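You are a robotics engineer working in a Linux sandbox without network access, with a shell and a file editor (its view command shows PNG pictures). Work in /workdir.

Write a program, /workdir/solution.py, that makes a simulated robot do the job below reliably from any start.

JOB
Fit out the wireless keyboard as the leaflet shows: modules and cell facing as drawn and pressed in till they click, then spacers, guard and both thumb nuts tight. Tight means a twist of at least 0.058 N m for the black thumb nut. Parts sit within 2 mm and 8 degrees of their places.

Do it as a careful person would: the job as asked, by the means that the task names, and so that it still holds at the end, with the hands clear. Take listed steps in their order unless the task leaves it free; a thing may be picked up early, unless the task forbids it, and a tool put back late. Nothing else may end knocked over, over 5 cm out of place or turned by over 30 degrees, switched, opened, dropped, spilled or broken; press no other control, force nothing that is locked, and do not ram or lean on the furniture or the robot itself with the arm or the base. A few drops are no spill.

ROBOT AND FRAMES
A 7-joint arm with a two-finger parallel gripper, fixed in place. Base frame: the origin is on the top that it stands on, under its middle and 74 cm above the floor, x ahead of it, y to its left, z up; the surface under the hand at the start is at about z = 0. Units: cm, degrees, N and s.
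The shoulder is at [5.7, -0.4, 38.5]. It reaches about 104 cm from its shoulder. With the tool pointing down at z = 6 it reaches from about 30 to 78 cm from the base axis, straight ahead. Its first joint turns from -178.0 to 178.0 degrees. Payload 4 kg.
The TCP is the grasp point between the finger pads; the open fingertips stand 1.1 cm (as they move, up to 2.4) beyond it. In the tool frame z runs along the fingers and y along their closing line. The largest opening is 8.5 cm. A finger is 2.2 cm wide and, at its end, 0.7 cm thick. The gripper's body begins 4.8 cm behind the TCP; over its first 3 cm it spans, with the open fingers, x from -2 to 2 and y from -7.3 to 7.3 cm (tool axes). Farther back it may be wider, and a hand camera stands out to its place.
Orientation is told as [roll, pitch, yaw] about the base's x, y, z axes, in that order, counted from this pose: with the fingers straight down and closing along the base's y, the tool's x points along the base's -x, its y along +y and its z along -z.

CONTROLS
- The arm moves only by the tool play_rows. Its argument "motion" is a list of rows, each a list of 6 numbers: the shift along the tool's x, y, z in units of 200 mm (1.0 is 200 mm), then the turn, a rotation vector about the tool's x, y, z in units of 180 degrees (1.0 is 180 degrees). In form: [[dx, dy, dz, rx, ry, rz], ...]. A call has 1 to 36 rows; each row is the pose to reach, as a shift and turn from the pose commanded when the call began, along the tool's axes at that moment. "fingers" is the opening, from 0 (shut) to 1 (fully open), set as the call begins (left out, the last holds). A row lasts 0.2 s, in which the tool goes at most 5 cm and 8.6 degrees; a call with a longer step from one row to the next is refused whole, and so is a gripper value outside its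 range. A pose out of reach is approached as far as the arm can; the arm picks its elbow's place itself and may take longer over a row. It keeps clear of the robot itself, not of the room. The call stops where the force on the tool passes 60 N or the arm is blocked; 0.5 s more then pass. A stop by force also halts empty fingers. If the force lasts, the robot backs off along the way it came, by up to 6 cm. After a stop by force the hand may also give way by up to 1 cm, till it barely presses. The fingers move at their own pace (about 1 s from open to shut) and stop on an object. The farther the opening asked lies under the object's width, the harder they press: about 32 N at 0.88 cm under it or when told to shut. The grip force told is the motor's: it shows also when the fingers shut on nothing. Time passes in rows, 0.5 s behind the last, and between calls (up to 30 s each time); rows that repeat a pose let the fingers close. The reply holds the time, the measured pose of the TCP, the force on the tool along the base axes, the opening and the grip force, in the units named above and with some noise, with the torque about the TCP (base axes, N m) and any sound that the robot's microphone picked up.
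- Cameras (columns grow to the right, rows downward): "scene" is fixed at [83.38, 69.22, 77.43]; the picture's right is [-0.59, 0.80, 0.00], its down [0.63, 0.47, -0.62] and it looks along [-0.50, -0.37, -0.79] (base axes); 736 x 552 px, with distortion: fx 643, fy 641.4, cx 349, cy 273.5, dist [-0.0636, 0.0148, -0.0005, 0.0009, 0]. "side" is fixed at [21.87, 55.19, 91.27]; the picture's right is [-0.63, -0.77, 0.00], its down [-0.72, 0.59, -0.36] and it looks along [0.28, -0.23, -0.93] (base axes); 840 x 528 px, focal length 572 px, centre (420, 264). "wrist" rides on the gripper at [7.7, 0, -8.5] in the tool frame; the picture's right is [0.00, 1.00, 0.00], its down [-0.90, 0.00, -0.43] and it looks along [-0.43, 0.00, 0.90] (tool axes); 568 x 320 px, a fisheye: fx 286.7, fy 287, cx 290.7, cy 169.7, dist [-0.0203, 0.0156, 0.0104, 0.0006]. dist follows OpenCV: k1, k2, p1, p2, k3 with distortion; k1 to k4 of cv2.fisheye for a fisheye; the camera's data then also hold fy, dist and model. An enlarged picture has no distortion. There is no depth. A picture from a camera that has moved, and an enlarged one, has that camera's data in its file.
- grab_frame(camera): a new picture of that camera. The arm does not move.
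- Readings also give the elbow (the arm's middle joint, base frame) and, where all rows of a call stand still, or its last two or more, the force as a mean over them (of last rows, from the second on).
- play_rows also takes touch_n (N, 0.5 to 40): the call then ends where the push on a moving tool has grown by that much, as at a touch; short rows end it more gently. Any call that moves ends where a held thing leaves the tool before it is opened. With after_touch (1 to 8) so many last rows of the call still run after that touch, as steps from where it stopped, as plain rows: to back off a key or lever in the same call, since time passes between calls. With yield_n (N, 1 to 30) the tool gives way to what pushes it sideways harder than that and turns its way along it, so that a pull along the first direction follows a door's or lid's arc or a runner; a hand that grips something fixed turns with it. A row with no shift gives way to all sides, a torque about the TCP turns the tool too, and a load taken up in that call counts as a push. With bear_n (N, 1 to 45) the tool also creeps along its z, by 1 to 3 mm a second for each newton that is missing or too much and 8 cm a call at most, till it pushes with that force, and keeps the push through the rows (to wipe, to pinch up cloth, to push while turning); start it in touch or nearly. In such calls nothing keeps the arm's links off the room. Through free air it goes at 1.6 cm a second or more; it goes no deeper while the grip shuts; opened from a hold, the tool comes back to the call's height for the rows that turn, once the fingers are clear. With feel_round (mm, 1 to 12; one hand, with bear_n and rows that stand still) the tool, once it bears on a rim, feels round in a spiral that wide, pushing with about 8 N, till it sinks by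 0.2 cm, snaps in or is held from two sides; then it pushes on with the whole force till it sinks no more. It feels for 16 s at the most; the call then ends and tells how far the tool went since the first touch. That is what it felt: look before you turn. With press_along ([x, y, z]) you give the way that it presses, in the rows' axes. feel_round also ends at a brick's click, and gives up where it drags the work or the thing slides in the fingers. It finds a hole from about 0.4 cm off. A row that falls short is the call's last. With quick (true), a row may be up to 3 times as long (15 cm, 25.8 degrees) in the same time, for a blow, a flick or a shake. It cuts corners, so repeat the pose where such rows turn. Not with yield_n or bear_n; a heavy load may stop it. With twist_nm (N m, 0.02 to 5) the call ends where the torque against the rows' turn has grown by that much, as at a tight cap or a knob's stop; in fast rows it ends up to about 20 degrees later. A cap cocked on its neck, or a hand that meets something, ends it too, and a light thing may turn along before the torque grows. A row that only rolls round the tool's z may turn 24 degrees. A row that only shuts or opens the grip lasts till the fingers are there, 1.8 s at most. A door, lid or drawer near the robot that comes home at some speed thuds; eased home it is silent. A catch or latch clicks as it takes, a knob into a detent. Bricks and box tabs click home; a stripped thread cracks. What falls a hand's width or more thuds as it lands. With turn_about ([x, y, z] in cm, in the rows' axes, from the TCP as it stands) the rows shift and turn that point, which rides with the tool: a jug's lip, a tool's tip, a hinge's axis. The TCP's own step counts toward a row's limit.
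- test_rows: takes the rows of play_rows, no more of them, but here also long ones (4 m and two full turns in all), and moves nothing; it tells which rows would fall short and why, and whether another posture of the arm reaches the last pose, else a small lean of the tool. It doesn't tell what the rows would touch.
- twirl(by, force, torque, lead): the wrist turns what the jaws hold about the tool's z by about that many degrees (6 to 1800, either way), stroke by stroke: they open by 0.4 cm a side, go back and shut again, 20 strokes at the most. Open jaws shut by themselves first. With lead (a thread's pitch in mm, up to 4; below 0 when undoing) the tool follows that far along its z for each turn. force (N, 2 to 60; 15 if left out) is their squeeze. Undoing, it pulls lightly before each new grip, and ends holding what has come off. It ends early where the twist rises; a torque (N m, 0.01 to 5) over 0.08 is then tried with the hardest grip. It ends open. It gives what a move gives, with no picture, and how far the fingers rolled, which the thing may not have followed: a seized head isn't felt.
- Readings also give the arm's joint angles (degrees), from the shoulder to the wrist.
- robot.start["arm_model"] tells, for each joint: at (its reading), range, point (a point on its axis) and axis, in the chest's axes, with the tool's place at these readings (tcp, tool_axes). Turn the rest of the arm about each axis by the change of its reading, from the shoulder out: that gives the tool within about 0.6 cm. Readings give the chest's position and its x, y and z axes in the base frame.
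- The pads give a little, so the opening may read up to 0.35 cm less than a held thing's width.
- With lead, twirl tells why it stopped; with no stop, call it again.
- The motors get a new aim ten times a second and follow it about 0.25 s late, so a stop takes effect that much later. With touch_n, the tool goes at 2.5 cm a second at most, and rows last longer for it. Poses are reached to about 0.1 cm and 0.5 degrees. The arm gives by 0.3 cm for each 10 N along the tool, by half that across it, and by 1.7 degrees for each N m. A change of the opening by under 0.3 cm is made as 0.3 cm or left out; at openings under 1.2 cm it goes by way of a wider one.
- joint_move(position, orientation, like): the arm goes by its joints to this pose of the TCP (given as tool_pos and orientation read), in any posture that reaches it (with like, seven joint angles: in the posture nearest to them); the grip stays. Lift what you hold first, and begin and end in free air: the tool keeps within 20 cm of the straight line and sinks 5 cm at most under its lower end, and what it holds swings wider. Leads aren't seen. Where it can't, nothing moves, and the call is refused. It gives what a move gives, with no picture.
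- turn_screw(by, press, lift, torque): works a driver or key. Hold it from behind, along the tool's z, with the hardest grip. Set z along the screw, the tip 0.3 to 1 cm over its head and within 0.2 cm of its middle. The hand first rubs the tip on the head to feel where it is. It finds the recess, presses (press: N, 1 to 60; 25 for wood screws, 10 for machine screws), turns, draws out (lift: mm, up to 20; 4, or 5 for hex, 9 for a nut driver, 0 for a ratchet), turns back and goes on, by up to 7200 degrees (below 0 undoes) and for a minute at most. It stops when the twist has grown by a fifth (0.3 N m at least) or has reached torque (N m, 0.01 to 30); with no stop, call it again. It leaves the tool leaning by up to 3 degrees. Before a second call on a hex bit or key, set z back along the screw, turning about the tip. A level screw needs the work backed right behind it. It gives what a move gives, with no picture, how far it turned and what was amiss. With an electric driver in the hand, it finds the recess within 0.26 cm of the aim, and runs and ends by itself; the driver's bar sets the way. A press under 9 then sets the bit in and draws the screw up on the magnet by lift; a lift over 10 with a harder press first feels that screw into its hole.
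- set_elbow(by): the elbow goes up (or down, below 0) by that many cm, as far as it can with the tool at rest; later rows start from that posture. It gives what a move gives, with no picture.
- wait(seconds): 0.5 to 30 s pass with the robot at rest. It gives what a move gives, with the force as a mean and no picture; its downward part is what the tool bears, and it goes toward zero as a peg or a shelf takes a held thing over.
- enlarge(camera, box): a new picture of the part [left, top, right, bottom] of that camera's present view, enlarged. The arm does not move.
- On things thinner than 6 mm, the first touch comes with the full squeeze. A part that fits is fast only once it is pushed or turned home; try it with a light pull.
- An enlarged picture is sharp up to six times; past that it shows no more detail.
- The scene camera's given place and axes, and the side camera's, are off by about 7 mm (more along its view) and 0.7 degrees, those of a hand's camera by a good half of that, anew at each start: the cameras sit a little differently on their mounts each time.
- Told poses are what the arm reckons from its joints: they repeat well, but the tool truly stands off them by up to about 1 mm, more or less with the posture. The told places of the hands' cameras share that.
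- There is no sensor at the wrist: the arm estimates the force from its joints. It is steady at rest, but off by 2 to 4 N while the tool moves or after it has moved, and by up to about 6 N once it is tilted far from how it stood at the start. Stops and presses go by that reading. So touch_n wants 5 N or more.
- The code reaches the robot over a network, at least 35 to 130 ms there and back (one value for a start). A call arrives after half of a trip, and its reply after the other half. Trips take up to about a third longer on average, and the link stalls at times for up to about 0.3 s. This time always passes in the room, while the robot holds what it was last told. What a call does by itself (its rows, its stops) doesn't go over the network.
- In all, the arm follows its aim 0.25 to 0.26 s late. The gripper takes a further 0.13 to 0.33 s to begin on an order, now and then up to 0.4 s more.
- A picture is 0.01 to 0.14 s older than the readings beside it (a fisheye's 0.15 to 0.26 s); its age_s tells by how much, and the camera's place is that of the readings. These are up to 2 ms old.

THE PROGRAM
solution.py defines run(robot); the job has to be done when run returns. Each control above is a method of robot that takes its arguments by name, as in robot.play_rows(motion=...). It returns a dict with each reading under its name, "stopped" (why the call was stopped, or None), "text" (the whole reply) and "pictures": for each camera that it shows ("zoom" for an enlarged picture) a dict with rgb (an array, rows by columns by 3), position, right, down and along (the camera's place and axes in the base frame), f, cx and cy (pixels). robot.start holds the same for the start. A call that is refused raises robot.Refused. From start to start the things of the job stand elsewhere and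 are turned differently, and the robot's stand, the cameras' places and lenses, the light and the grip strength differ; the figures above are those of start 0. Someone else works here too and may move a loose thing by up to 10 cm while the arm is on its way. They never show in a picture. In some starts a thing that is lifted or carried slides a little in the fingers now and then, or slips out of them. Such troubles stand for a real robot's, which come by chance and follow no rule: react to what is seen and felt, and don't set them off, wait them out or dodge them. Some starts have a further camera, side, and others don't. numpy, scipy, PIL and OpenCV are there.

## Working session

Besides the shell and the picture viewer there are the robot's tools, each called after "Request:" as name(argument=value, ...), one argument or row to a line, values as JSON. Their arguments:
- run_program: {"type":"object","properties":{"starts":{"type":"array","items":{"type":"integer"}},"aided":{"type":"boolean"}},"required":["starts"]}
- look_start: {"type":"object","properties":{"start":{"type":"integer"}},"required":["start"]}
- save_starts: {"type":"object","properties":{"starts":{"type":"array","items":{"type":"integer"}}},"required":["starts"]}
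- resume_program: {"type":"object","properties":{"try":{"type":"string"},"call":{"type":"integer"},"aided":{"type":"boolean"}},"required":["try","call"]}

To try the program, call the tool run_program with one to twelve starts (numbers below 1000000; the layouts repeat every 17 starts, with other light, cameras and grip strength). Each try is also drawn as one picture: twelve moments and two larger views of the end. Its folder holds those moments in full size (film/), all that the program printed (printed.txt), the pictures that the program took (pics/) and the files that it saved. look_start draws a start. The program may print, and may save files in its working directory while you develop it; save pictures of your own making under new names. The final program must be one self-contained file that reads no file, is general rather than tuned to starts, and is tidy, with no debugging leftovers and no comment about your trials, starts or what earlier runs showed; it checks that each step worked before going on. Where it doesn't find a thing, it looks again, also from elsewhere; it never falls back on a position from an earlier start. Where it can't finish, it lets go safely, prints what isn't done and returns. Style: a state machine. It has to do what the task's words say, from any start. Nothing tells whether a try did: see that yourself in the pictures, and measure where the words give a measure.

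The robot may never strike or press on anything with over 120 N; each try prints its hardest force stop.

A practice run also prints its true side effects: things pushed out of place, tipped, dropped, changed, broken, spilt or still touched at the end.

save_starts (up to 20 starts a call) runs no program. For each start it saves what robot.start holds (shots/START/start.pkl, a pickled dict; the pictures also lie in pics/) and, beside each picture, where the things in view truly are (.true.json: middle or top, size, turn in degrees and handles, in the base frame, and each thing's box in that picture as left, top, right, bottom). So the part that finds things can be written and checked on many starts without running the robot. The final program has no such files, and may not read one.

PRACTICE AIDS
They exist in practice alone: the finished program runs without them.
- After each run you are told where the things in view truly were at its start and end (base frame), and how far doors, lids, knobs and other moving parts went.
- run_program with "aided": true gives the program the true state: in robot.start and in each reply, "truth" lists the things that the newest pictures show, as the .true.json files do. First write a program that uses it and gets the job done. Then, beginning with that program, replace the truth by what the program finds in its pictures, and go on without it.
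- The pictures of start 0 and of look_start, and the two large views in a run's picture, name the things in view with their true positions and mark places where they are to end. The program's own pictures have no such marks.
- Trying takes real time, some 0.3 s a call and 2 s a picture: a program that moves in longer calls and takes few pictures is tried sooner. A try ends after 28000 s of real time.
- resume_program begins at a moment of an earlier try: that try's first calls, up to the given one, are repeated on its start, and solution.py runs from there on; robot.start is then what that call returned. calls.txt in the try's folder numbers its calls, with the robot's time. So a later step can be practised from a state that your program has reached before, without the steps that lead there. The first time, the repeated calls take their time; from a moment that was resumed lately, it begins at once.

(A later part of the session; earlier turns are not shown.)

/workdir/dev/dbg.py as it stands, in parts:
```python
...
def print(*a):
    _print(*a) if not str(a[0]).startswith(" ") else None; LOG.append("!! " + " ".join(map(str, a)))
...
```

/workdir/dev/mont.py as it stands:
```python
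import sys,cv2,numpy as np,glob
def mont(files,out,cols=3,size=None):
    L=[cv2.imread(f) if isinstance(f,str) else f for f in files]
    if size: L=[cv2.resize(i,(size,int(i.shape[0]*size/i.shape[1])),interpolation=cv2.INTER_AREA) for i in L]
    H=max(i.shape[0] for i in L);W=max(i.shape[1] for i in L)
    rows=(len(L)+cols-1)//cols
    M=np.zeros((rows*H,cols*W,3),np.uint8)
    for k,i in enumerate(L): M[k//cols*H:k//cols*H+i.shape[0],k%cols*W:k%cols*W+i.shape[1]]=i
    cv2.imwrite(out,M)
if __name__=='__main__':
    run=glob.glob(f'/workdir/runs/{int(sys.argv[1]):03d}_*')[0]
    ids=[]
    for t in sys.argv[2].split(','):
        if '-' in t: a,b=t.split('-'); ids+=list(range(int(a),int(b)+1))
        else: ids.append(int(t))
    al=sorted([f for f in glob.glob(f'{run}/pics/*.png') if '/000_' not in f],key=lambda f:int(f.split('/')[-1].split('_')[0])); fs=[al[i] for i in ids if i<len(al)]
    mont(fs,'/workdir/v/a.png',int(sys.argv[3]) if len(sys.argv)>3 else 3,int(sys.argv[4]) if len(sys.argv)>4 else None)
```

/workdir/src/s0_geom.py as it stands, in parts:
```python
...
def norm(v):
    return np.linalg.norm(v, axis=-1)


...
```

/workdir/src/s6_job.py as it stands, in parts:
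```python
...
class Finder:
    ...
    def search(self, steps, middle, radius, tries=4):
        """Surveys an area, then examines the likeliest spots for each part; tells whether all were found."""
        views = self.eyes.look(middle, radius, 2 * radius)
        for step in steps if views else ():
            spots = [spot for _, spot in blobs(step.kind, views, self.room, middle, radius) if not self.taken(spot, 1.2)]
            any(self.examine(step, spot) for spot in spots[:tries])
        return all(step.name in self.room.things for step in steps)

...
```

```bash
cd /workdir; sed -n 251,500p src/s6_job.py; cat dev/dbg.py dev/off.py dev/resume.py dev/pics.py dev/sumup.py dev/ed.py
```

```text
        T = self.arm.pose @ self.held
        fit = follow(self.step.kind, self.snap(T), T, self.arm.pose)
        note(f"held support {fit.support:.2f}", gap(self.held, inverse(self.arm.pose) @ fit.pose))  #dbg
        if fit.support > 0.42:
            self.hold(inverse(self.arm.pose) @ fit.pose, self.width)
        return fit.support > 0.42

    def let_go(self):
        self.last_seen = self.arm.pose @ self.held
        self.arm.fingers(self.width + 0.7)
        self.hold(None, 0)
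        self.arm.rest()
        self.arm.glide(nudged(self.arm.pose, Z * HOVER), 0.7)

    def lay_down(self):
        way, T, rest = self.planner.laying(self.step.name, self.step.kind, self.held, self.width)
        self.arm.trace(way)
        sure = self.measure_held()
        lowest = min(carry(T, self.pilot.load)[:, 2].min() + 0.1, carry(T, finger_points(round(self.width, 2)))[:, 2].min() - 0.05)
        floor = T[2, 3] - lowest + self.kit[2, 3] + BOARD_TOP
        if self.arm.feel(floor - self.arm.pose[2, 3], 0.2):
            note("touched", self.arm.pose[2, 3] - floor)  #dbg
            if sure and self.arm.pose[2, 3] > floor + 0.7:
                self.room.things[f"obstacle {len(self.room.things)}"] = OBSTACLE, level(rest, 0)
                raise Setback("the place to lay the part down is not free")
        self.let_go()
        self.last_seen = rest
        return self.locate

    # -------- fitting a part

    def seat_like(self, T):
        """Of the poses in which the part sits right, the one most like T."""
        return min((self.seat @ pose(R=like) for like in likes(self.step.kind, True)), key=lambda seat: norm(gap(seat, T)[3:]))

    def misfit(self, T):
        """How far the part is beside its seat and above it, and how far it is turned from it."""
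        offset = gap(self.seat_like(T), T)
        return norm(offset[:2]), offset[2], norm(offset[3:])

    def sight_keyboard(self):
        """Takes the keyboard's pose as the hand's camera sees it from here: it has play in its nest, and the arm has small errors."""
        view, before = self.eyes.snap(self.seat[:3, 3], 5), self.room.things["keyboard"][1]
        things = [(self.shape, self.arm.pose @ self.held)] + [self.room.things[step.name] for step in STEPS if step not in self.todo]
        view.masks += [(shape, T) for shape, T in things if "glass" not in shape.paints]
        guesses = [before] + sweep_level(KEYBOARD, before, [view], (0.35, 0.35), (0,), 0.05)
        fit = max((Fit(KEYBOARD, guess, [view], (8, 6, 4, 3, 2), (0.15, 0.15, 0.02, 0.05, 0.05, 0.2)) for guess in guesses),
                  key=lambda fit: fit.support)
        note(f"keyboard support {fit.support:.2f}", carry(fit.pose, self.step.seat[:3, 3]) - self.seat[:3, 3], gap(self.kit, fit.pose))  #dbg
        if fit.support > 0.45:
            self.room.things["keyboard"] = KEYBOARD, level(fit.pose, self.kit[2, 3])

    def over_seat(self, seat, height):
        """The hand's pose with the held part that far above its entry to the seat."""
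        return nudged(seat @ inverse(self.held), Z * (self.step.entry + height))

    def bring(self):
        for self.placed in self.planner.seatings(self.step, self.seat, self.held, self.width)[:12]:
            way = self.pilot.way(self.over_seat(self.placed, HOVER), HOVER + self.step.entry)
            if way:
                self.arm.trace(way)
                return self.line_up
        return self.lay_down

    def line_up(self):
        for height in (1.0, 0.4):
            if not self.measure_held():
                raise Setback(f"the {self.step.name} was not made out between the fingers")
            if height < 1.0:
                self.sight_keyboard()
            seatings = self.planner.seatings(self.step, self.seat, self.held, self.width)
            if not seatings or norm(gap(self.arm.pose, self.over_seat(seatings[0], 0))[3:]) > 35:
                raise Setback(f"the {self.step.name} has slid in the fingers")
            self.placed = seatings[0]
            self.arm.glide(self.over_seat(self.placed, height), height / 2)
        self.arm.settle(self.over_seat(self.placed, 0.4))
        return self.set_down

    def offset(self):
        """Where the held part is, counted from its seat."""
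        return gap(self.placed, self.arm.pose @ self.held)[:3]

    def set_down(self):
        """Lowers the part till it is borne; if it has come down on a rim, it feels round for its hole."""
        name, kind, _, entry, landing, _ = self.step
        self.arm.feel(landing - 0.45 - self.offset()[2], 0.06 if kind in SOCKETS else 0.15)
        note(f"touch {self.arm.stopped is not None} landing {landing}", gap(self.placed, self.arm.pose @ self.held))  #dbg
        if kind not in CLICKING and self.offset()[2] > min(landing + 0.25, entry - 0.07):
            self.arm.bear(8, feel_round=2.5)
            note(f"felt round", self.offset(), self.arm.reply["text"][-200:])  #dbg
        if self.offset()[2] > landing + (0.12 if kind == "nut" else 0.35):
            raise Setback(f"the {name} did not go into its place")
        self.feel_held()
        if kind == "nut":
            return self.tighten
        if kind in SOCKETS:
            self.plug_in()
        self.let_go()
        if kind not in CLICKING:
            return self.check
        if not self.clicked and not self.stands(nudged(self.placed, Z * landing), [self.snap(self.placed)]):
            raise Setback(f"the {name} does not stand on its seat")
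        return self.press_home

    def plug_in(self):
        """Pushes the held module into its socket. Where it stays on the rim, it feels round for the mouth."""
        top = self.arm.pose[2, 3]
        for search in (0, 3, 4):
            if search:
                self.arm.bear(14, feel_round=search)
                note(f"felt round {search}", self.offset(), self.arm.reply["force"], self.arm.stopped)  #dbg
            for force in (16, 22, 26):
                self.arm.bear(force, yield_n=2)
                note(f"plug {force}", self.offset(), self.arm.reply["force"])  #dbg
                if self.clicked or force > 16 and self.arm.pose[2, 3] < top - 0.15:
                    return self.arm.bear(4)
                if self.offset()[2] > self.step.entry - 0.04:
                    break
        raise Setback(f"the {self.step.name} did not find its socket")

    def above_seat(self, opening, tips):
        """Brings the fingers over the part on its seat; gives the pose with the fingertips at that point, counted from the seat."""
        self.arm.fingers(opening)
        poses = [self.seat @ pose(tips + Z * tip_depth(opening), hand_axes(azimuth)) for azimuth in (-90, 90, 0, 180)]
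        for T in sorted(poses[:2], key=lambda T: norm(gap(self.arm.pose, T)[3:])) + poses[2:]:
            above = nudged(T, Z * HOVER)
            if norm(gap(self.arm.pose, above) * [1, 1, 1, 0.1, 0.1, 0.1]) < 2.5:
                self.arm.glide(above, 0.5)
            else:
                q = self.pilot.approach(T, HOVER, self.arm.joints)
                if q is None:
                    continue
                self.pilot.travel(above, q)
            self.arm.settle(above)
            return T
        raise Setback("the seat is out of reach")

    def press_home(self):
        """Presses the part that stands loose on its seat with the shut fingertips, harder and harder till it clicks."""
        name, kind, _, _, landing, _ = self.step
        over = np.array([0, -0.25 if kind in SOCKETS else 0, 5])
        T = self.above_seat(0, over - Z * self.shape.cast(over, -Z[None])[1][0])
        self.arm.feel(-HOVER - 0.2, 0.2)
        note("top", self.arm.pose[2, 3] - T[2, 3])  #dbg
        if self.arm.pose[2, 3] > T[2, 3] + landing + 0.35:
            raise Setback("the fingers met something on the way down")
        for force in (24, 30, 36):
            if force == 24 or not self.clicked:
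                self.arm.bear(force, yield_n=2)
                note(f"bear {force}", self.arm.pose[2, 3] - T[2, 3], self.arm.reply["force"])  #dbg
        self.arm.bear(4)
        note("eased", self.arm.pose[2, 3] - T[2, 3], self.arm.reply["force"])  #dbg
        self.arm.glide(nudged(self.arm.pose, Z * HOVER), 0.7)
        self.arm.fingers(4)
        self.last_seen, self.presses = self.placed, self.presses + 1
        if not self.clicked:
            raise Setback(f"the {name} did not click")
        return self.check

    def take_nut(self):
        T = self.above_seat(2.5, Z * (self.misfit(self.last_seen)[1] - 0.4))
        if self.arm.feel(-HOVER, 0.25) and self.arm.pose[2, 3] > T[2, 3] + 0.3:
            raise Setback("the fingers met something on the way down")
        return self.tighten

    def tighten(self):
        """Turns the nut till it is tight, and once more to make sure."""
        self.last_seen, stops = self.placed, 0
        self.hold(None, 0)
        for _ in range(7):
            self.arm.call("twirl", by=120 if stops else 720, force=15, torque=TIGHT_NM, lead=PITCH_MM)
            stops = stops + 1 if "twist" in (self.arm.stopped or "") else 0
            note("twirl", self.arm.reply.get("fingers rolled"), self.arm.stopped, self.arm.pose[2, 3])  #dbg
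            if stops == 2:
                self.arm.glide(nudged(self.arm.pose, Z * HOVER), 0.7)
                return self.check
        raise Setback(f"the {self.step.name} did not come tight")

    def stands(self, T, views):
        """Whether the views show the part in that pose."""
        guesses = [T] + sweep_level(self.shape, T, views, (0.15, 0.15), (0,), 0.03)
        fit = max((Fit(self.shape, guess, views, (8, 6, 4, 3, 2), (0.1, 0.1, 0.05 if len(views) < 2 else 0.3, 1, 1, 5)) for guess in guesses),
                  key=lambda fit: fit.support)
        offset = gap(T, fit.pose)
        note(f"stands support {fit.support:.2f}", offset)  #dbg
        return fit.support > 0.42 and norm(offset[:2]) < 0.2 and abs(offset[2]) < 0.2 and angle(fit.pose[:3, 2], T[:3, 2]) < 7

    def check(self):
        self.room.things[self.step.name] = self.shape, self.placed
        if not self.stands(self.placed, [self.snap(self.placed)]):
            views = self.eyes.look(self.placed[:3, 3], self.shape.radius + 2.5, 19 + self.shape.radius / 2)
            if not views or not self.stands(self.placed, views):
                raise Setback(f"the {self.step.name} does not look seated")
        return self.end_step

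    def end_step(self):
        self.room.things[self.step.name] = self.shape, self.placed
        self.todo.pop(0)
        return self.begin_step

    # -------- when things go wrong, and the end

    def back_off(self):
        """Lifts the hand clear; a held part that does not come along is let go."""
        if self.held is not None:
            self.last_seen = self.arm.pose @ self.held
            if self.arm.opening < self.width - 0.35:
                self.hold(None, 0)
            elif self.clicked:
                self.let_go()
        if self.room.clearance(carry(self.arm.pose, self.pilot.hand())) < 2.5 and self.arm.feel(HOVER, 0.3, 12) and self.held is not None:
            self.let_go()

    def recover(self):
        if not self.ready:
            return self.find_kit
        self.back_off()
        if self.held is not None and self.arm.opening > self.width - 0.35:
            return self.lay_down
        self.hold(None, 0)
        return self.locate

    def finish(self):
        try:
            if self.ready and self.todo:
                self.back_off()
            if self.held is not None:
                self.lay_down()
            if self.pilot.hub is not None:
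                self.pilot.travel(self.pilot.kinematics.forward(self.pilot.hub)[0], self.pilot.hub)
        except Setback as setback:
            print(f"finish: {setback}")
            if self.held is not None:
                self.arm.feel(-self.arm.pose[2, 3], 0.4)
                self.let_go()
        print("Not done: " + ", ".join(step.name for step in self.todo) if self.todo else "The keyboard is fitted out.")


def run(robot):
    Job(robot).run()

import pickle, time
np.set_printoptions(precision=2, suppress=True, linewidth=200)
LOG = []
def note(*items):
    LOG.append("   " + " ".join(str(np.round(i, 2) if isinstance(i, (np.ndarray, float)) else i) for i in items))
KEPT, CALLS = [], [0]
NAMED = dict(SHAPES, OBSTACLE=OBSTACLE, LEAFLET=LEAFLET, ZONE=LEAFLET_ZONE, STAND=STAND, BOARD=BOARD, FIXTURES=FIXTURES, KEYBOARD=KEYBOARD)
PLAIN = lambda job: {k: v for k, v in vars(job).items() if k not in ("arm", "room", "pilot", "eyes", "planner", "finder", "cameras", "todo", "first")}
def keep(job, state):
    TRACE.append(f"== [{len(KEPT)}] {state.__name__}")
    note(f"== [{len(KEPT)}] call {CALLS[0]} {state.__name__} {job.todo[0].name if job.todo else ''} t={job.arm.reply['t']:.0f}")
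    KEPT.append(pickle.dumps(dict(call=CALLS[0], state=state.__name__, todo=len(job.todo), plain=PLAIN(job), hub=job.pilot.hub, clicks=job.arm.clicks, reply={k: v for k, v in job.arm.reply.items() if k != "pictures"},
        eyes=(job.eyes.corrections, job.eyes.white, job.eyes.mount), things={n: ([k for k, v in NAMED.items() if v is s][0], T) for n, (s, T) in job.room.things.items()})))
_print = print
def print(*a):
    _print(*a) if not str(a[0]).startswith(" ") else None; LOG.append("!! " + " ".join(map(str, a)))
SHOTS, TRACE = [], []
class Counting:
    def __init__(self, robot, start):
        self.robot, self.start, self.Refused = robot, start, robot.Refused
    def __getattr__(self, name):
        def call(**kw):
            r = getattr(self.robot, name)(**kw)
            CALLS[0] += 1
            if "tool_pos" in r and name != "enlarge":
                last = np.array(kw["motion"][-1]) * [20, 20, 20, 180, 180, 180] if "motion" in kw else ""
                TRACE.append(f"{CALLS[0]} t={r['t']:.1f} {name} {len(kw.get('motion', ''))} {last} { {k: (round(v, 2) if isinstance(v, float) else v) for k, v in kw.items() if k not in ('motion', 'like', 'position', 'orientation')} } -> {r['tool_pos']} {r['orientation']} F{r['force']} M{r['ft_torque']} o={r['opening']} {r['stopped'] or ''} {[l for l in r['text'].split(chr(10)) if 'heard' in l] or ''}")
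            if name == "enlarge":
                p = dict(r["pictures"]["zoom"]); p["rgb"] = cv2.imencode(".jpg", p["rgb"], [1, 98])[1]
                SHOTS.append(dict(call=CALLS[0], pic=p, tool=JOB[0].arm.pose, opening=JOB[0].arm.opening, truth=r.get("truth"), cam=kw["camera"])); note(f"(pic {len(SHOTS) - 1})")
            return r
        return call
JOB = [None]
RESUME = None
def run(robot):
    start = robot.start
    if RESUME:
        start = pickle.loads(RESUME[0]); S = pickle.loads(RESUME[1])
        for c in start["pictures"].values(): c["rgb"] = np.zeros(c["rgb"], np.uint8)
    JOB[0] = job = Job(Counting(robot, start))
    if RESUME:
        vars(job).update(S["plain"]); job.todo = STEPS[len(STEPS) - S["todo"]:]; job.pilot.hub = S["hub"]; job.arm.note(S["reply"]); job.arm.clicks = S["clicks"]; job.arm.still = False
        job.eyes.corrections, job.eyes.white, job.eyes.mount = S["eyes"]; job.room.things.update({n: (NAMED[k], T) for n, (k, T) in S["things"].items()})
        job.hold(job.held, job.width); job.first = getattr(job, S["state"]); CALLS[0] = S["call"]
        if len(RESUME) > 2: job.todo = job.todo[:RESUME[2]]
    try:
        job.run()
    finally:
        slim = dict(start, pictures={k: dict(v, rgb=v["rgb"].shape) for k, v in start["pictures"].items()})
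        pickle.dump((pickle.dumps(slim), KEPT), open("states.pkl", "wb")); pickle.dump(SHOTS, open("shots.pkl", "wb"))
        open("trace.txt", "w").write("\n".join(TRACE) + "\n")
        open("log.txt", "w").write("\n".join(LOG).replace("\n   (pic", " (pic") + "\n")
"""offline: rebuild a Job from a saved state (no robot)"""
import sys,pickle,os
os.environ['OMP_NUM_THREADS']='1'; os.environ['OPENBLAS_NUM_THREADS']='1'
sys.path.insert(0,'/workdir/dev')
import glob
src=''.join(open(f).read() for f in sorted(glob.glob('/workdir/src/s*.py')))+open('/workdir/dev/dbg.py').read()
exec(compile(src,'sol','exec'))
from st import states,shots
class Fake:
    class Refused(Exception): pass
    def __init__(s,start): s.start=start
    def test_rows(s,**k): return dict(text='')
def job_at(r,i):
    start,K=states(r); S=K[i]
    for c in start["pictures"].values(): c["rgb"]=np.zeros(c["rgb"],np.uint8)
    job=Job(Fake(start)); JOB[0]=job
    vars(job).update(S["plain"]); job.todo=STEPS[len(STEPS)-S["todo"]:]; job.pilot.hub=S["hub"]; job.arm.note(S["reply"])
    job.eyes.corrections,job.eyes.white,job.eyes.mount=S["eyes"]; job.room.things.update({n:(NAMED[k],T) for n,(k,T) in S["things"].items()})
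    job.hold(job.held,job.width); return job
def view_at(r,k,job):
    s=shots(r)[k]; p=dict(s['pic']); p['rgb']=cv2.imdecode(p['rgb'],1)
    v=View(p,job.eyes.corrections[s['cam']],job.eyes.white)
    v.masks=[(Shape([("black",box(*sp)) for sp in finger_boxes(s['opening'])],10),s['tool'])]
    return v,s
def drawn(v,shape,T,col=(0,255,0),im=None):
    im=np.clip(v.image[:,:,::-1],0,255).astype(np.uint8).copy() if im is None else im
    for p in outline(shape,T,v)[1]: cv2.circle(im,tuple(int(x) for x in p),2,col,-1)
    return im
def flush():
    _print('\n'.join(LOG)); LOG.clear()
print=_print
import sys,pickle,glob,subprocess
run=glob.glob(f'/workdir/runs/{sys.argv[1]}*')[0]; start,K=pickle.load(open(run+'/states.pkl','rb')); k=K[int(sys.argv[2])]
subprocess.run(['sh','/workdir/dev/mk.sh'])
open('/workdir/solution.py','a').write(f'RESUME = ({start!r}, {k!r}'+(f', {sys.argv[3]}' if len(sys.argv)>3 else '')+')\n')
S=pickle.loads(k); print(run.split('/')[-1],'call',S['call'],S['state'])
"""python dev/pics.py RUN_START ids [cols] [size]: montage of the debug pictures"""
import sys,pickle,glob,cv2,numpy as np
sys.path.insert(0,'/workdir/dev')
from mont import mont
def ids(s):
    out=[]
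    for t in s.split(','):
        if '-' in t: a,b=t.split('-'); out+=list(range(int(a),int(b)+1))
        else: out.append(int(t))
    return out
if __name__=='__main__':
    L=[]
    specs=[a for a in sys.argv[1:] if ':' in a]; rest=[int(a) for a in sys.argv[1:] if ':' not in a]
    for spec in specs:
        r,i=spec.split(':'); a,b=r.split('_')
        S=pickle.load(open(f'/workdir/runs/{int(a):03d}_start{b}/shots.pkl','rb'))
        for k in ids(i):
            im=cv2.imdecode(S[k]['pic']['rgb'],1)[:,:,::-1].copy(); cv2.putText(im,f'{r}:{k}',(5,25),0,0.9,(0,255,255),2); L.append(im)
    mont(L,'/workdir/v/a.png',rest[0] if rest else 4,rest[1] if len(rest)>1 else 400)
"""setbacks and oddities of the given run numbers"""
import sys,glob,re
for n in sys.argv[1:]:
    for run in sorted(glob.glob(f'/workdir/runs/{int(n):03d}_*')):
        L=open(run+'/log.txt').read().split('\n'); T=open(run+'/trace.txt').read().split('\n')
        print('##',run.split('/')[-1],[l for l in L if l.strip()][-1], 'snaps',sum('snap' in l for l in L), 'felt',sum('felt round' in l for l in L))
        state=''
        for l in L:
            if l.startswith('   =='): state=l.split('call')[0].strip()+l.split('call')[1].split('t=')[0]
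            if l.startswith('!! ') and not l.startswith('!!  ') and 'fitted' not in l or 'heard' in l and 'snap' not in l: print('    ',state,l[3:130])
        for l in T:
            if 'blocked' in l or 'passed' in l or 'force on the tool passed' in l: print('    T',l[:40],l[-170:])
def sub(path, old, new):
    path='/workdir/'+path; s=open(path).read(); assert s.count(old)==1,(path,old,s.count(old)); open(path,'w').write(s.replace(old,new))
def cut(path, a, b, new):
    path='/workdir/'+path; s=open(path).read(); assert s.count(a)==1,(a,s.count(a)); i=s.index(a); j=s.index(b,i) if b else len(s); open(path,'w').write(s[:i]+new+s[j:])
G,M,V,A,P,E,J=['src/'+n for n in ('s0_geom.py','s1_models.py','s2_vision.py','s3_arm.py','s4_plan.py','s5_eyes.py','s6_job.py')]
```

```bash
cd /workdir; sed -n '/\[58\]/,/\[70\]/p' runs/041_start102/log.txt | cut -c1-220 | head -80; python dev/pics.py 41_102:87-94 4 450
```

```text
   == [58] call 404 begin_step guard t=701
   == [59] call 404 pick guard t=701
   grasp width 5.4 open 6.5 lean 0 work 0.0 cost 0.01 (pic 87)
   hover support 0.76 [ 0.01 -0.04 -0.    0.11  0.12 -0.05]
   shut 5.4 43.0 (pic 88)
   held support 0.76 [-0.    0.01 -0.02  0.   -0.04 -0.05]
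   == [60] call 416 bring guard t=720
   == [61] call 418 line_up guard t=722
!! line_up: the guard has left the fingers
   == [62] call 419 recover guard t=723
   == [63] call 419 locate guard t=723
!! locate: the held thing left the tool; the commanded pose is now the measured one
   == [64] call 420 recover guard t=724
   == [65] call 420 locate guard t=724 (pic 89) (pic 90)
   guard support 0.38 [ 0.03  0.54  1.94 -3.15  0.45 -0.33] (pic 91) (pic 92) (pic 93) (pic 94)
   guard support 0.31 [-1.22  8.1  -0.05  1.04 -0.72 -0.09] (pic 95) (pic 96) (pic 97) (pic 98)
   guard support 0.50 [-0.31  8.76  0.09 -1.63 -0.63 -0.47] (pic 99) (pic 100) (pic 101) (pic 102)
   guard support 0.40 [ 26.4    1.41   0.31  11.2   -9.81 -89.55] (pic 103) (pic 104) (pic 105) (pic 106)
   guard support 0.33 [-16.75  -8.94   0.14  -4.39  -0.04  -0.01]
!! locate: the guard was not found
   == [66] call 474 recover guard t=893
   == [67] call 474 locate guard t=893 (pic 107) (pic 108)
   guard support 0.46 [ 0.03  2.06  2.05  1.38  1.04 -0.26] (pic 109) (pic 110) (pic 111) (pic 112)
   guard support 0.35 [-1.28  8.04  0.19  0.87  1.36  0.15] (pic 113) (pic 114) (pic 115) (pic 116)
   guard support 0.53 [-0.31  8.68  0.27 -2.1   0.33  0.15] (pic 117) (pic 118) (pic 119) (pic 120)
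   guard support 0.41 [ 26.33   1.42   0.35  11.22  -9.85 -89.6 ] (pic 121) (pic 122) (pic 123) (pic 124)
   guard support 0.40 [-16.65  -8.74   0.82   0.1    0.01  -0.04]
!! locate: the guard was not found
   == [68] call 528 recover guard t=1062
   == [69] call 528 locate guard t=1062 (pic 125) (pic 126)
   guard support 0.37 [ 0.03 -0.11  2.12  0.15 -0.8   0.64] (pic 127) (pic 128) (pic 129) (pic 130)
   guard support 0.32 [-1.18  8.08 -0.19 -1.27 -2.2  -0.14] (pic 131) (pic 132) (pic 133) (pic 134)
   guard support 0.46 [-0.33  8.77  0.28  1.94  0.32  0.04] (pic 135) (pic 136) (pic 137) (pic 138)
   guard support 0.42 [ 26.27   1.42   0.42  14.98 -14.02 -88.84] (pic 139) (pic 140) (pic 141) (pic 142)
   guard support 0.37 [-17.02  -8.74   1.07   3.16  -0.91  -0.42]
!! locate: the guard was not found
   == [70] call 582 finish guard t=1230
```

View /workdir/v/a.png

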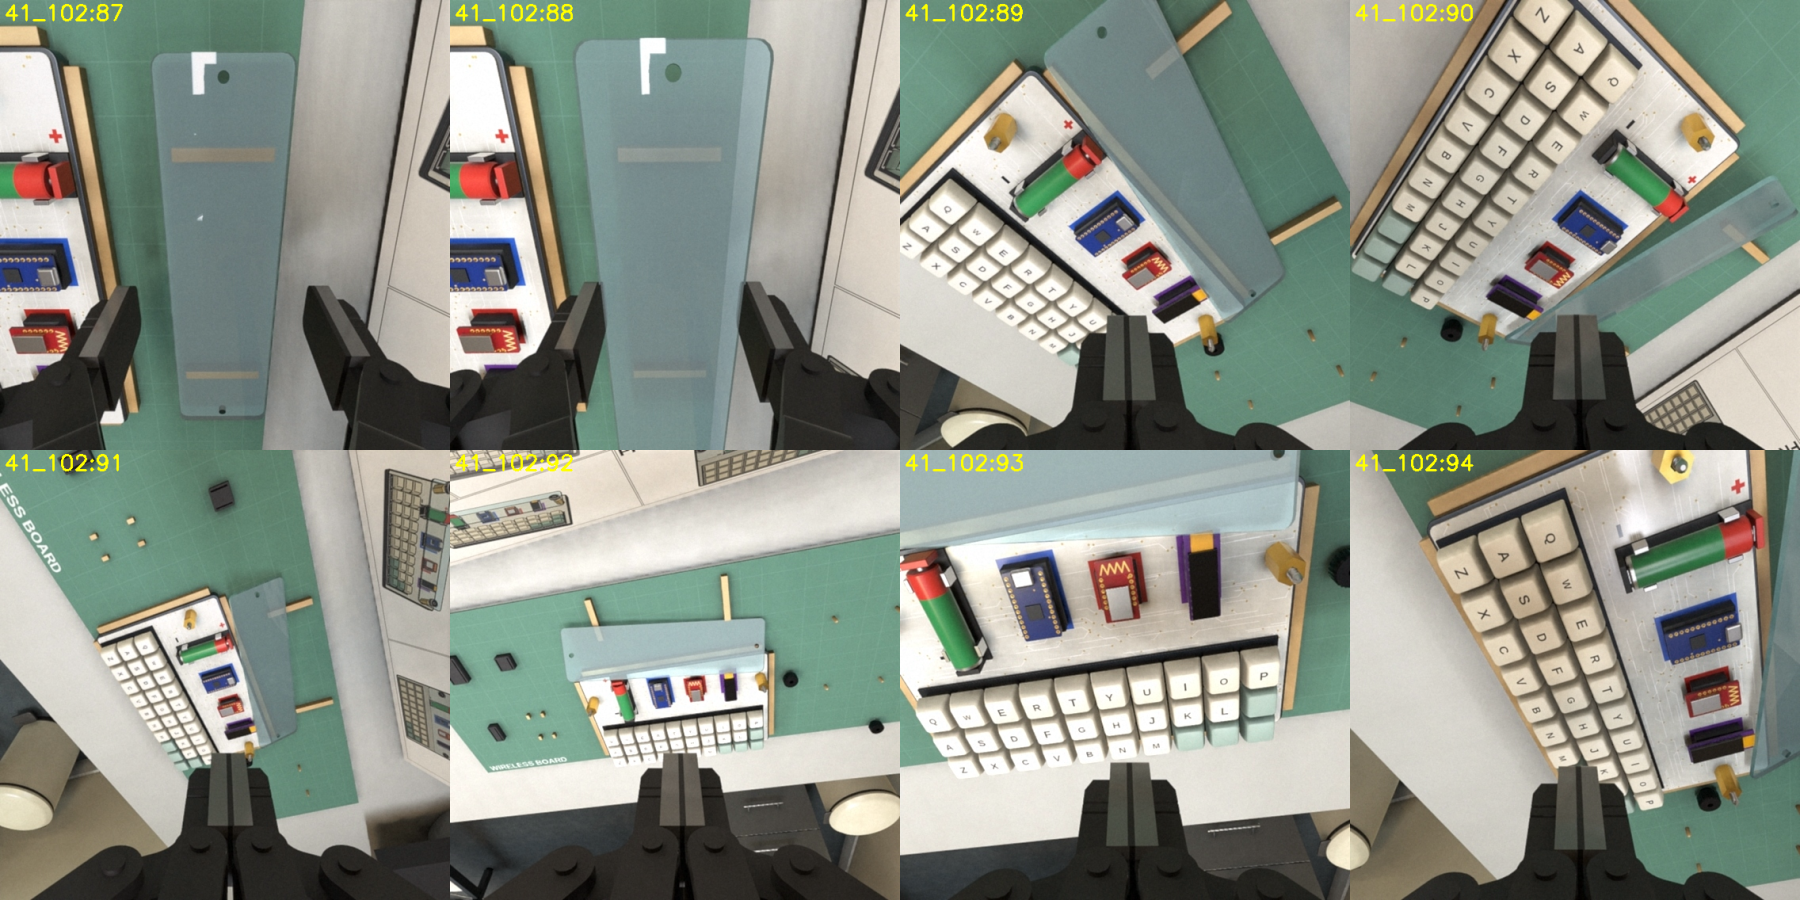

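```bash
cd /workdir; sed -n '/\[4[4-9]\]/,/\[61\]/p' runs/041_start107/log.txt | cut -c1-220 | head -80; python dev/pics.py 41_107:72-83 4 450
```

```text
   == [44] call 321 line_up left spacer t=540 (pic 71)
   held support 0.87 [  0.     0.    -0.01   0.01   0.16 -48.32] (pic 72)
   held support 0.88 [ 0.   -0.   -0.01  0.07 -0.32  0.48] (pic 73)
   keyboard support 0.92 [0.   0.   0.02] [ 0.01  0.02  0.02 -0.01  0.01 -0.03]
   == [45] call 328 set_down left spacer t=548
   touch True landing 0 [ 0.01 -0.02  0.06 -0.08  0.08 -0.03]
   == [46] call 332 check left spacer t=558 (pic 74)
   stands support 0.85 [-0.02 -0.03  0.03 -0.01  0.02 -0.8 ]
   == [47] call 334 end_step left spacer t=559
   == [48] call 334 begin_step right spacer t=559
   == [49] call 334 pick right spacer t=559
   grasp width 1.2 open 2.3 lean 12 work 1.0 cost 1.45 (pic 75)
   hover support 0.05 [-0.01 -0.04 -0.    0.    0.    0.03]
!! pick: the right spacer is not where it was
   == [50] call 339 recover right spacer t=568
   == [51] call 340 locate right spacer t=571 (pic 76) (pic 77)
   examine right spacer: credit 2.37 support 0.98 tilt 90 yaw 96 [61.59 32.9   0.54] 1
   == [52] call 346 pick right spacer t=578
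   grasp width 1.2 open 1.8 lean 16 work 4.0 cost 7.12 (pic 78)
   hover support 0.94 [-0.03 -0.   -0.   -0.    0.   -0.17]
   shut 0.0 32.0
!! pick: the fingers did not close on the right spacer as planned
   == [53] call 355 recover right spacer t=607
   == [54] call 356 locate right spacer t=610 (pic 79) (pic 80)
   examine right spacer: credit 1.75 support 0.92 tilt 90 yaw -83 [61.53 33.88  0.51] 1
   == [55] call 362 pick right spacer t=617
   grasp width 1.2 open 1.8 lean 16 work 4.0 cost 7.13 (pic 81)
   hover support 0.92 [ 0.03 -0.   -0.01  0.03 -0.   -0.05]
   shut 0.0 30.0
!! pick: the fingers did not close on the right spacer as planned
   == [56] call 374 recover right spacer t=644
   == [57] call 375 locate right spacer t=647 (pic 82) (pic 83)
   examine right spacer: credit 2.18 support 0.98 tilt 90 yaw 100 [61.49 34.09  0.54] 1
   == [58] call 381 pick right spacer t=656
!! pick: there is no room to grip the right spacer
   == [59] call 381 recover right spacer t=656
   == [60] call 381 locate right spacer t=656 (pic 84) (pic 85)
   examine right spacer: credit 2.25 support 0.97 tilt 90 yaw 100 [61.5  34.08  0.55] 1
   == [61] call 387 pick right spacer t=665
```

View /workdir/v/a.png

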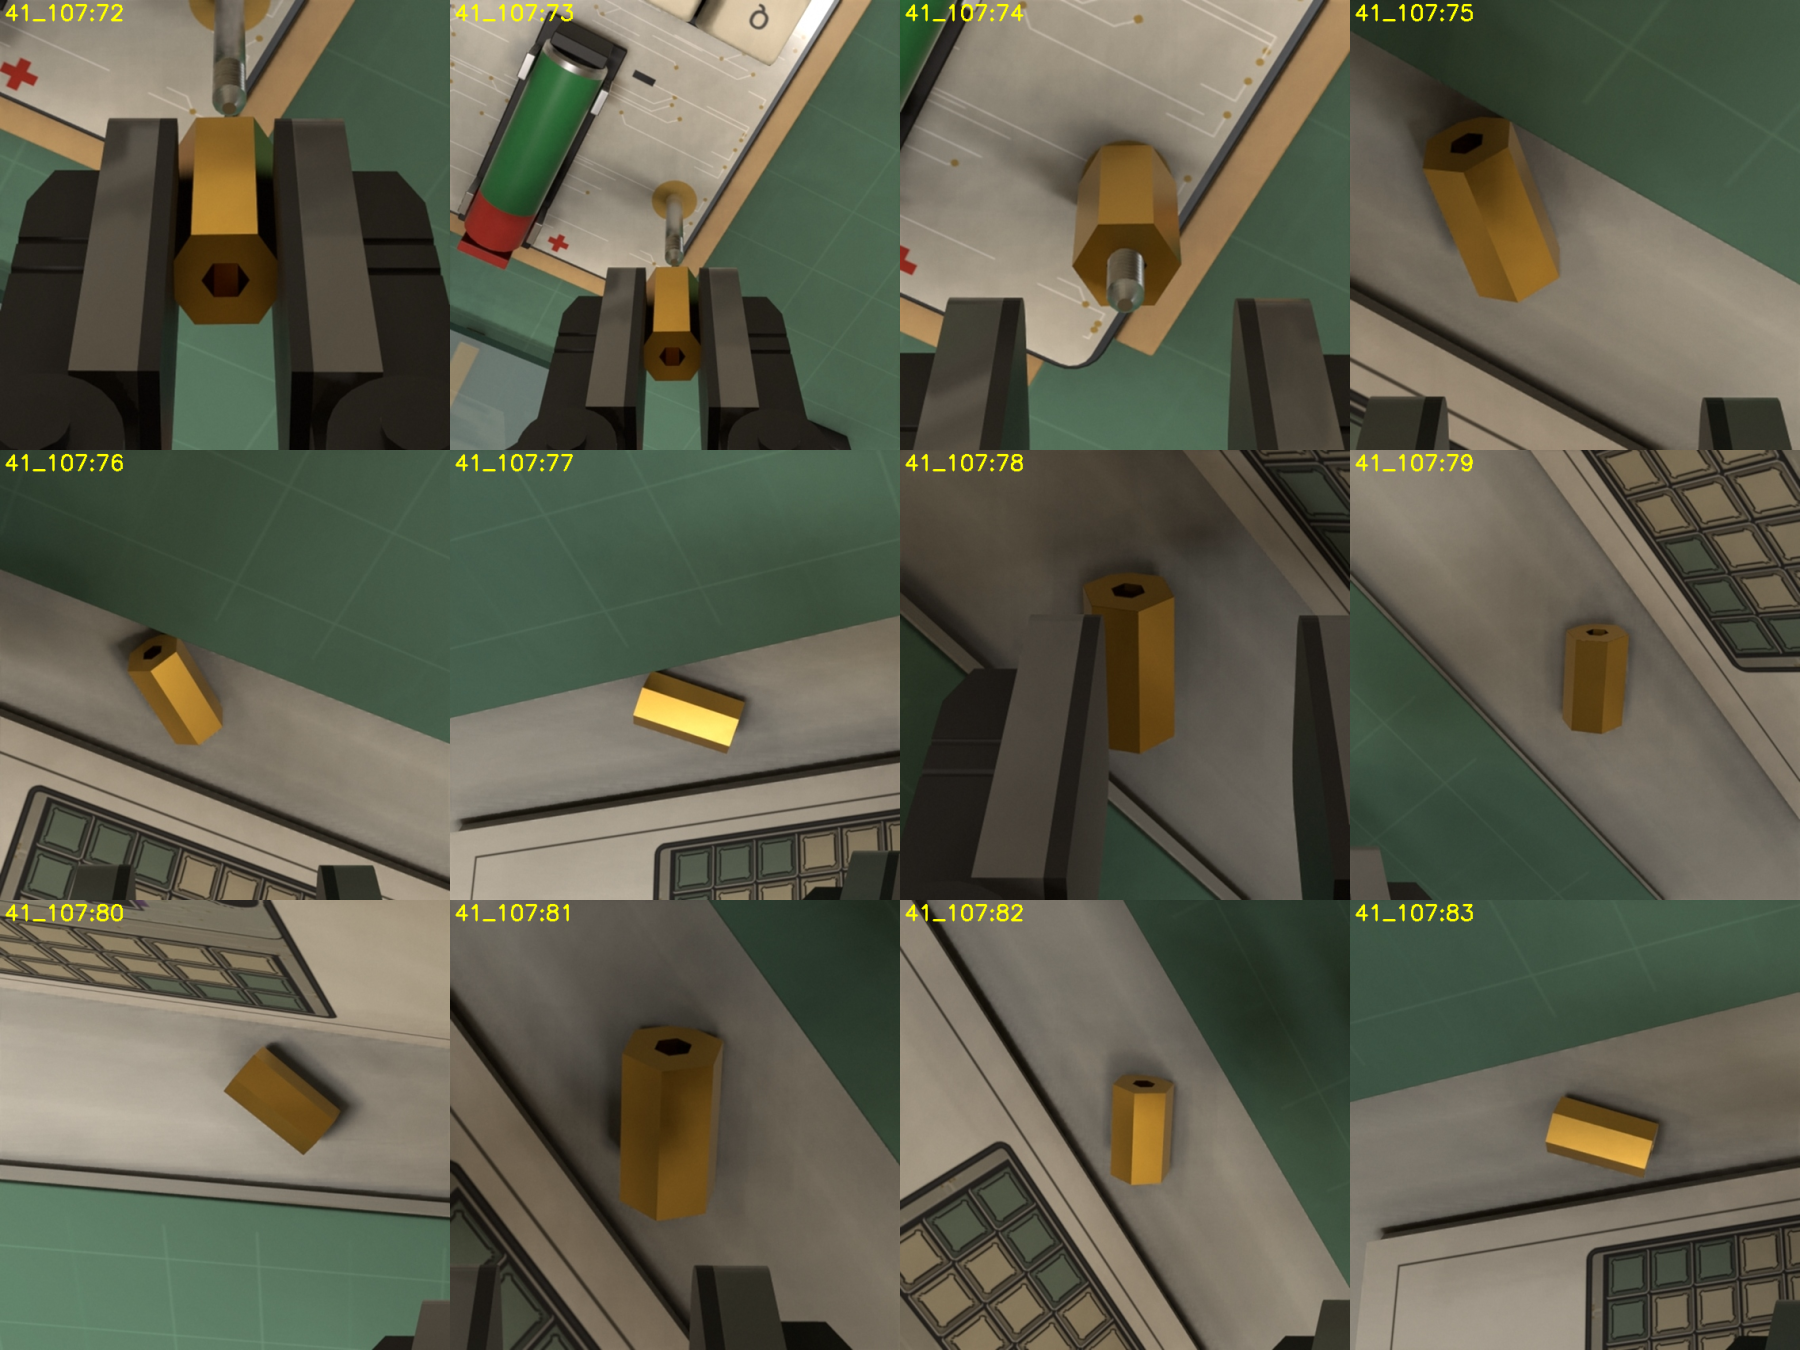

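```bash
cd /workdir; cat > dev/slips.py <<'EOF'
import sys,glob,re,numpy as np
for n in sys.argv[1:]:
    for run in sorted(glob.glob(f'/workdir/runs/{int(n):03d}_*')):
        L=open(run+'/log.txt').read().split('\n'); state=''; out=[]
        for l in L:
            if l.startswith('   =='): state=l.split('call')[0].strip()+l.split('call')[1].split('(pic')[0]
            m=re.search(r'held support (\S+) \[(.*?)\]',l)
            if m:
                g=np.array(m[2].split(),float)
                if np.linalg.norm(g[:3])>0.2 or abs(g[4])>8: out.append(f'    {state} slide {m[1]} {g}')
            if l.startswith('!! ') and ('left the' in l): out.append(f'    {state} {l[3:70]}')
        if out: print(run.split('/')[-1]); print('\n'.join(out))
EOF
python dev/slips.py 36 37 41
```

```text
036_start10
    == [5] 109 lay_down blue module t=195 lay_down: stopped in row 3: the held thing left the tool; the comma
    == [17] 179 bring red module t=324 bring: stopped in row 8: the held thing left the tool; the commande
    == [37] 323 lay_down purple module t=563 lay_down: stopped in row 24: the held thing left the tool; the comm
    == [68] 487 line_up right spacer t=850  slide 0.90 [-0.   -0.    0.55 -0.04  4.26 -2.19]
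036_start2
    == [16] 181 lay_down red module t=332 lay_down: stopped in row 24: the held thing left the tool; the comm
    == [20] 212 lay_down red module t=378 slide 0.88 [ 0.03  0.01  0.21 -0.14 -0.41 -0.69]
036_start6
    == [24] 210 bring purple module t=341 bring: stopped in row 8: the held thing left the tool; the commande
036_start9
    == [21] 199 lay_down purple module t=352 lay_down: the purple module has left the fingers
    == [23] 205 locate purple module t=363 locate: the held thing left the tool; the commanded pose is now the
037_start12
    == [66] 406 pick left thumb nut t=738 slide 0.66 [ 0.29 -0.01 -0.34  0.07  2.1   0.42]
037_start14
    == [68] 427 line_up left thumb nut t=761  slide 0.52 [ 0.19  0.01 -0.22 -0.25  2.35  0.09]
    == [72] 443 pick left thumb nut t=782 slide 0.62 [ 0.13  0.05 -0.29 -0.1   0.12 -0.14]
037_start15
    == [73] 447 line_up right thumb nut t=926  slide 0.68 [ 0.14 -0.   -0.16  0.12  1.63 -0.03]
037_start8
    == [24] 221 bring purple module t=388 bring: stopped in row 11: the held thing left the tool; the command
041_start102
    == [61] 418 line_up guard t=722 line_up: the guard has left the fingers
    == [63] 419 locate guard t=723 locate: the held thing left the tool; the commanded pose is now the
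041_start103
    == [62] 398 line_up left thumb nut t=644  slide 0.77 [ 0.21  0.   -0.24  0.25  2.56 -0.04]
041_start106
    == [35] 298 lay_down cell t=498 slide 0.60 [-1.100e-01  1.000e-02  7.100e-01  1.000e-02  1.872e+01 -3.300e-01]
041_start111
    == [32] 267 lay_down cell t=469 slide 0.77 [-0.09 -0.01  0.35 -0.03  9.08  0.18]
```

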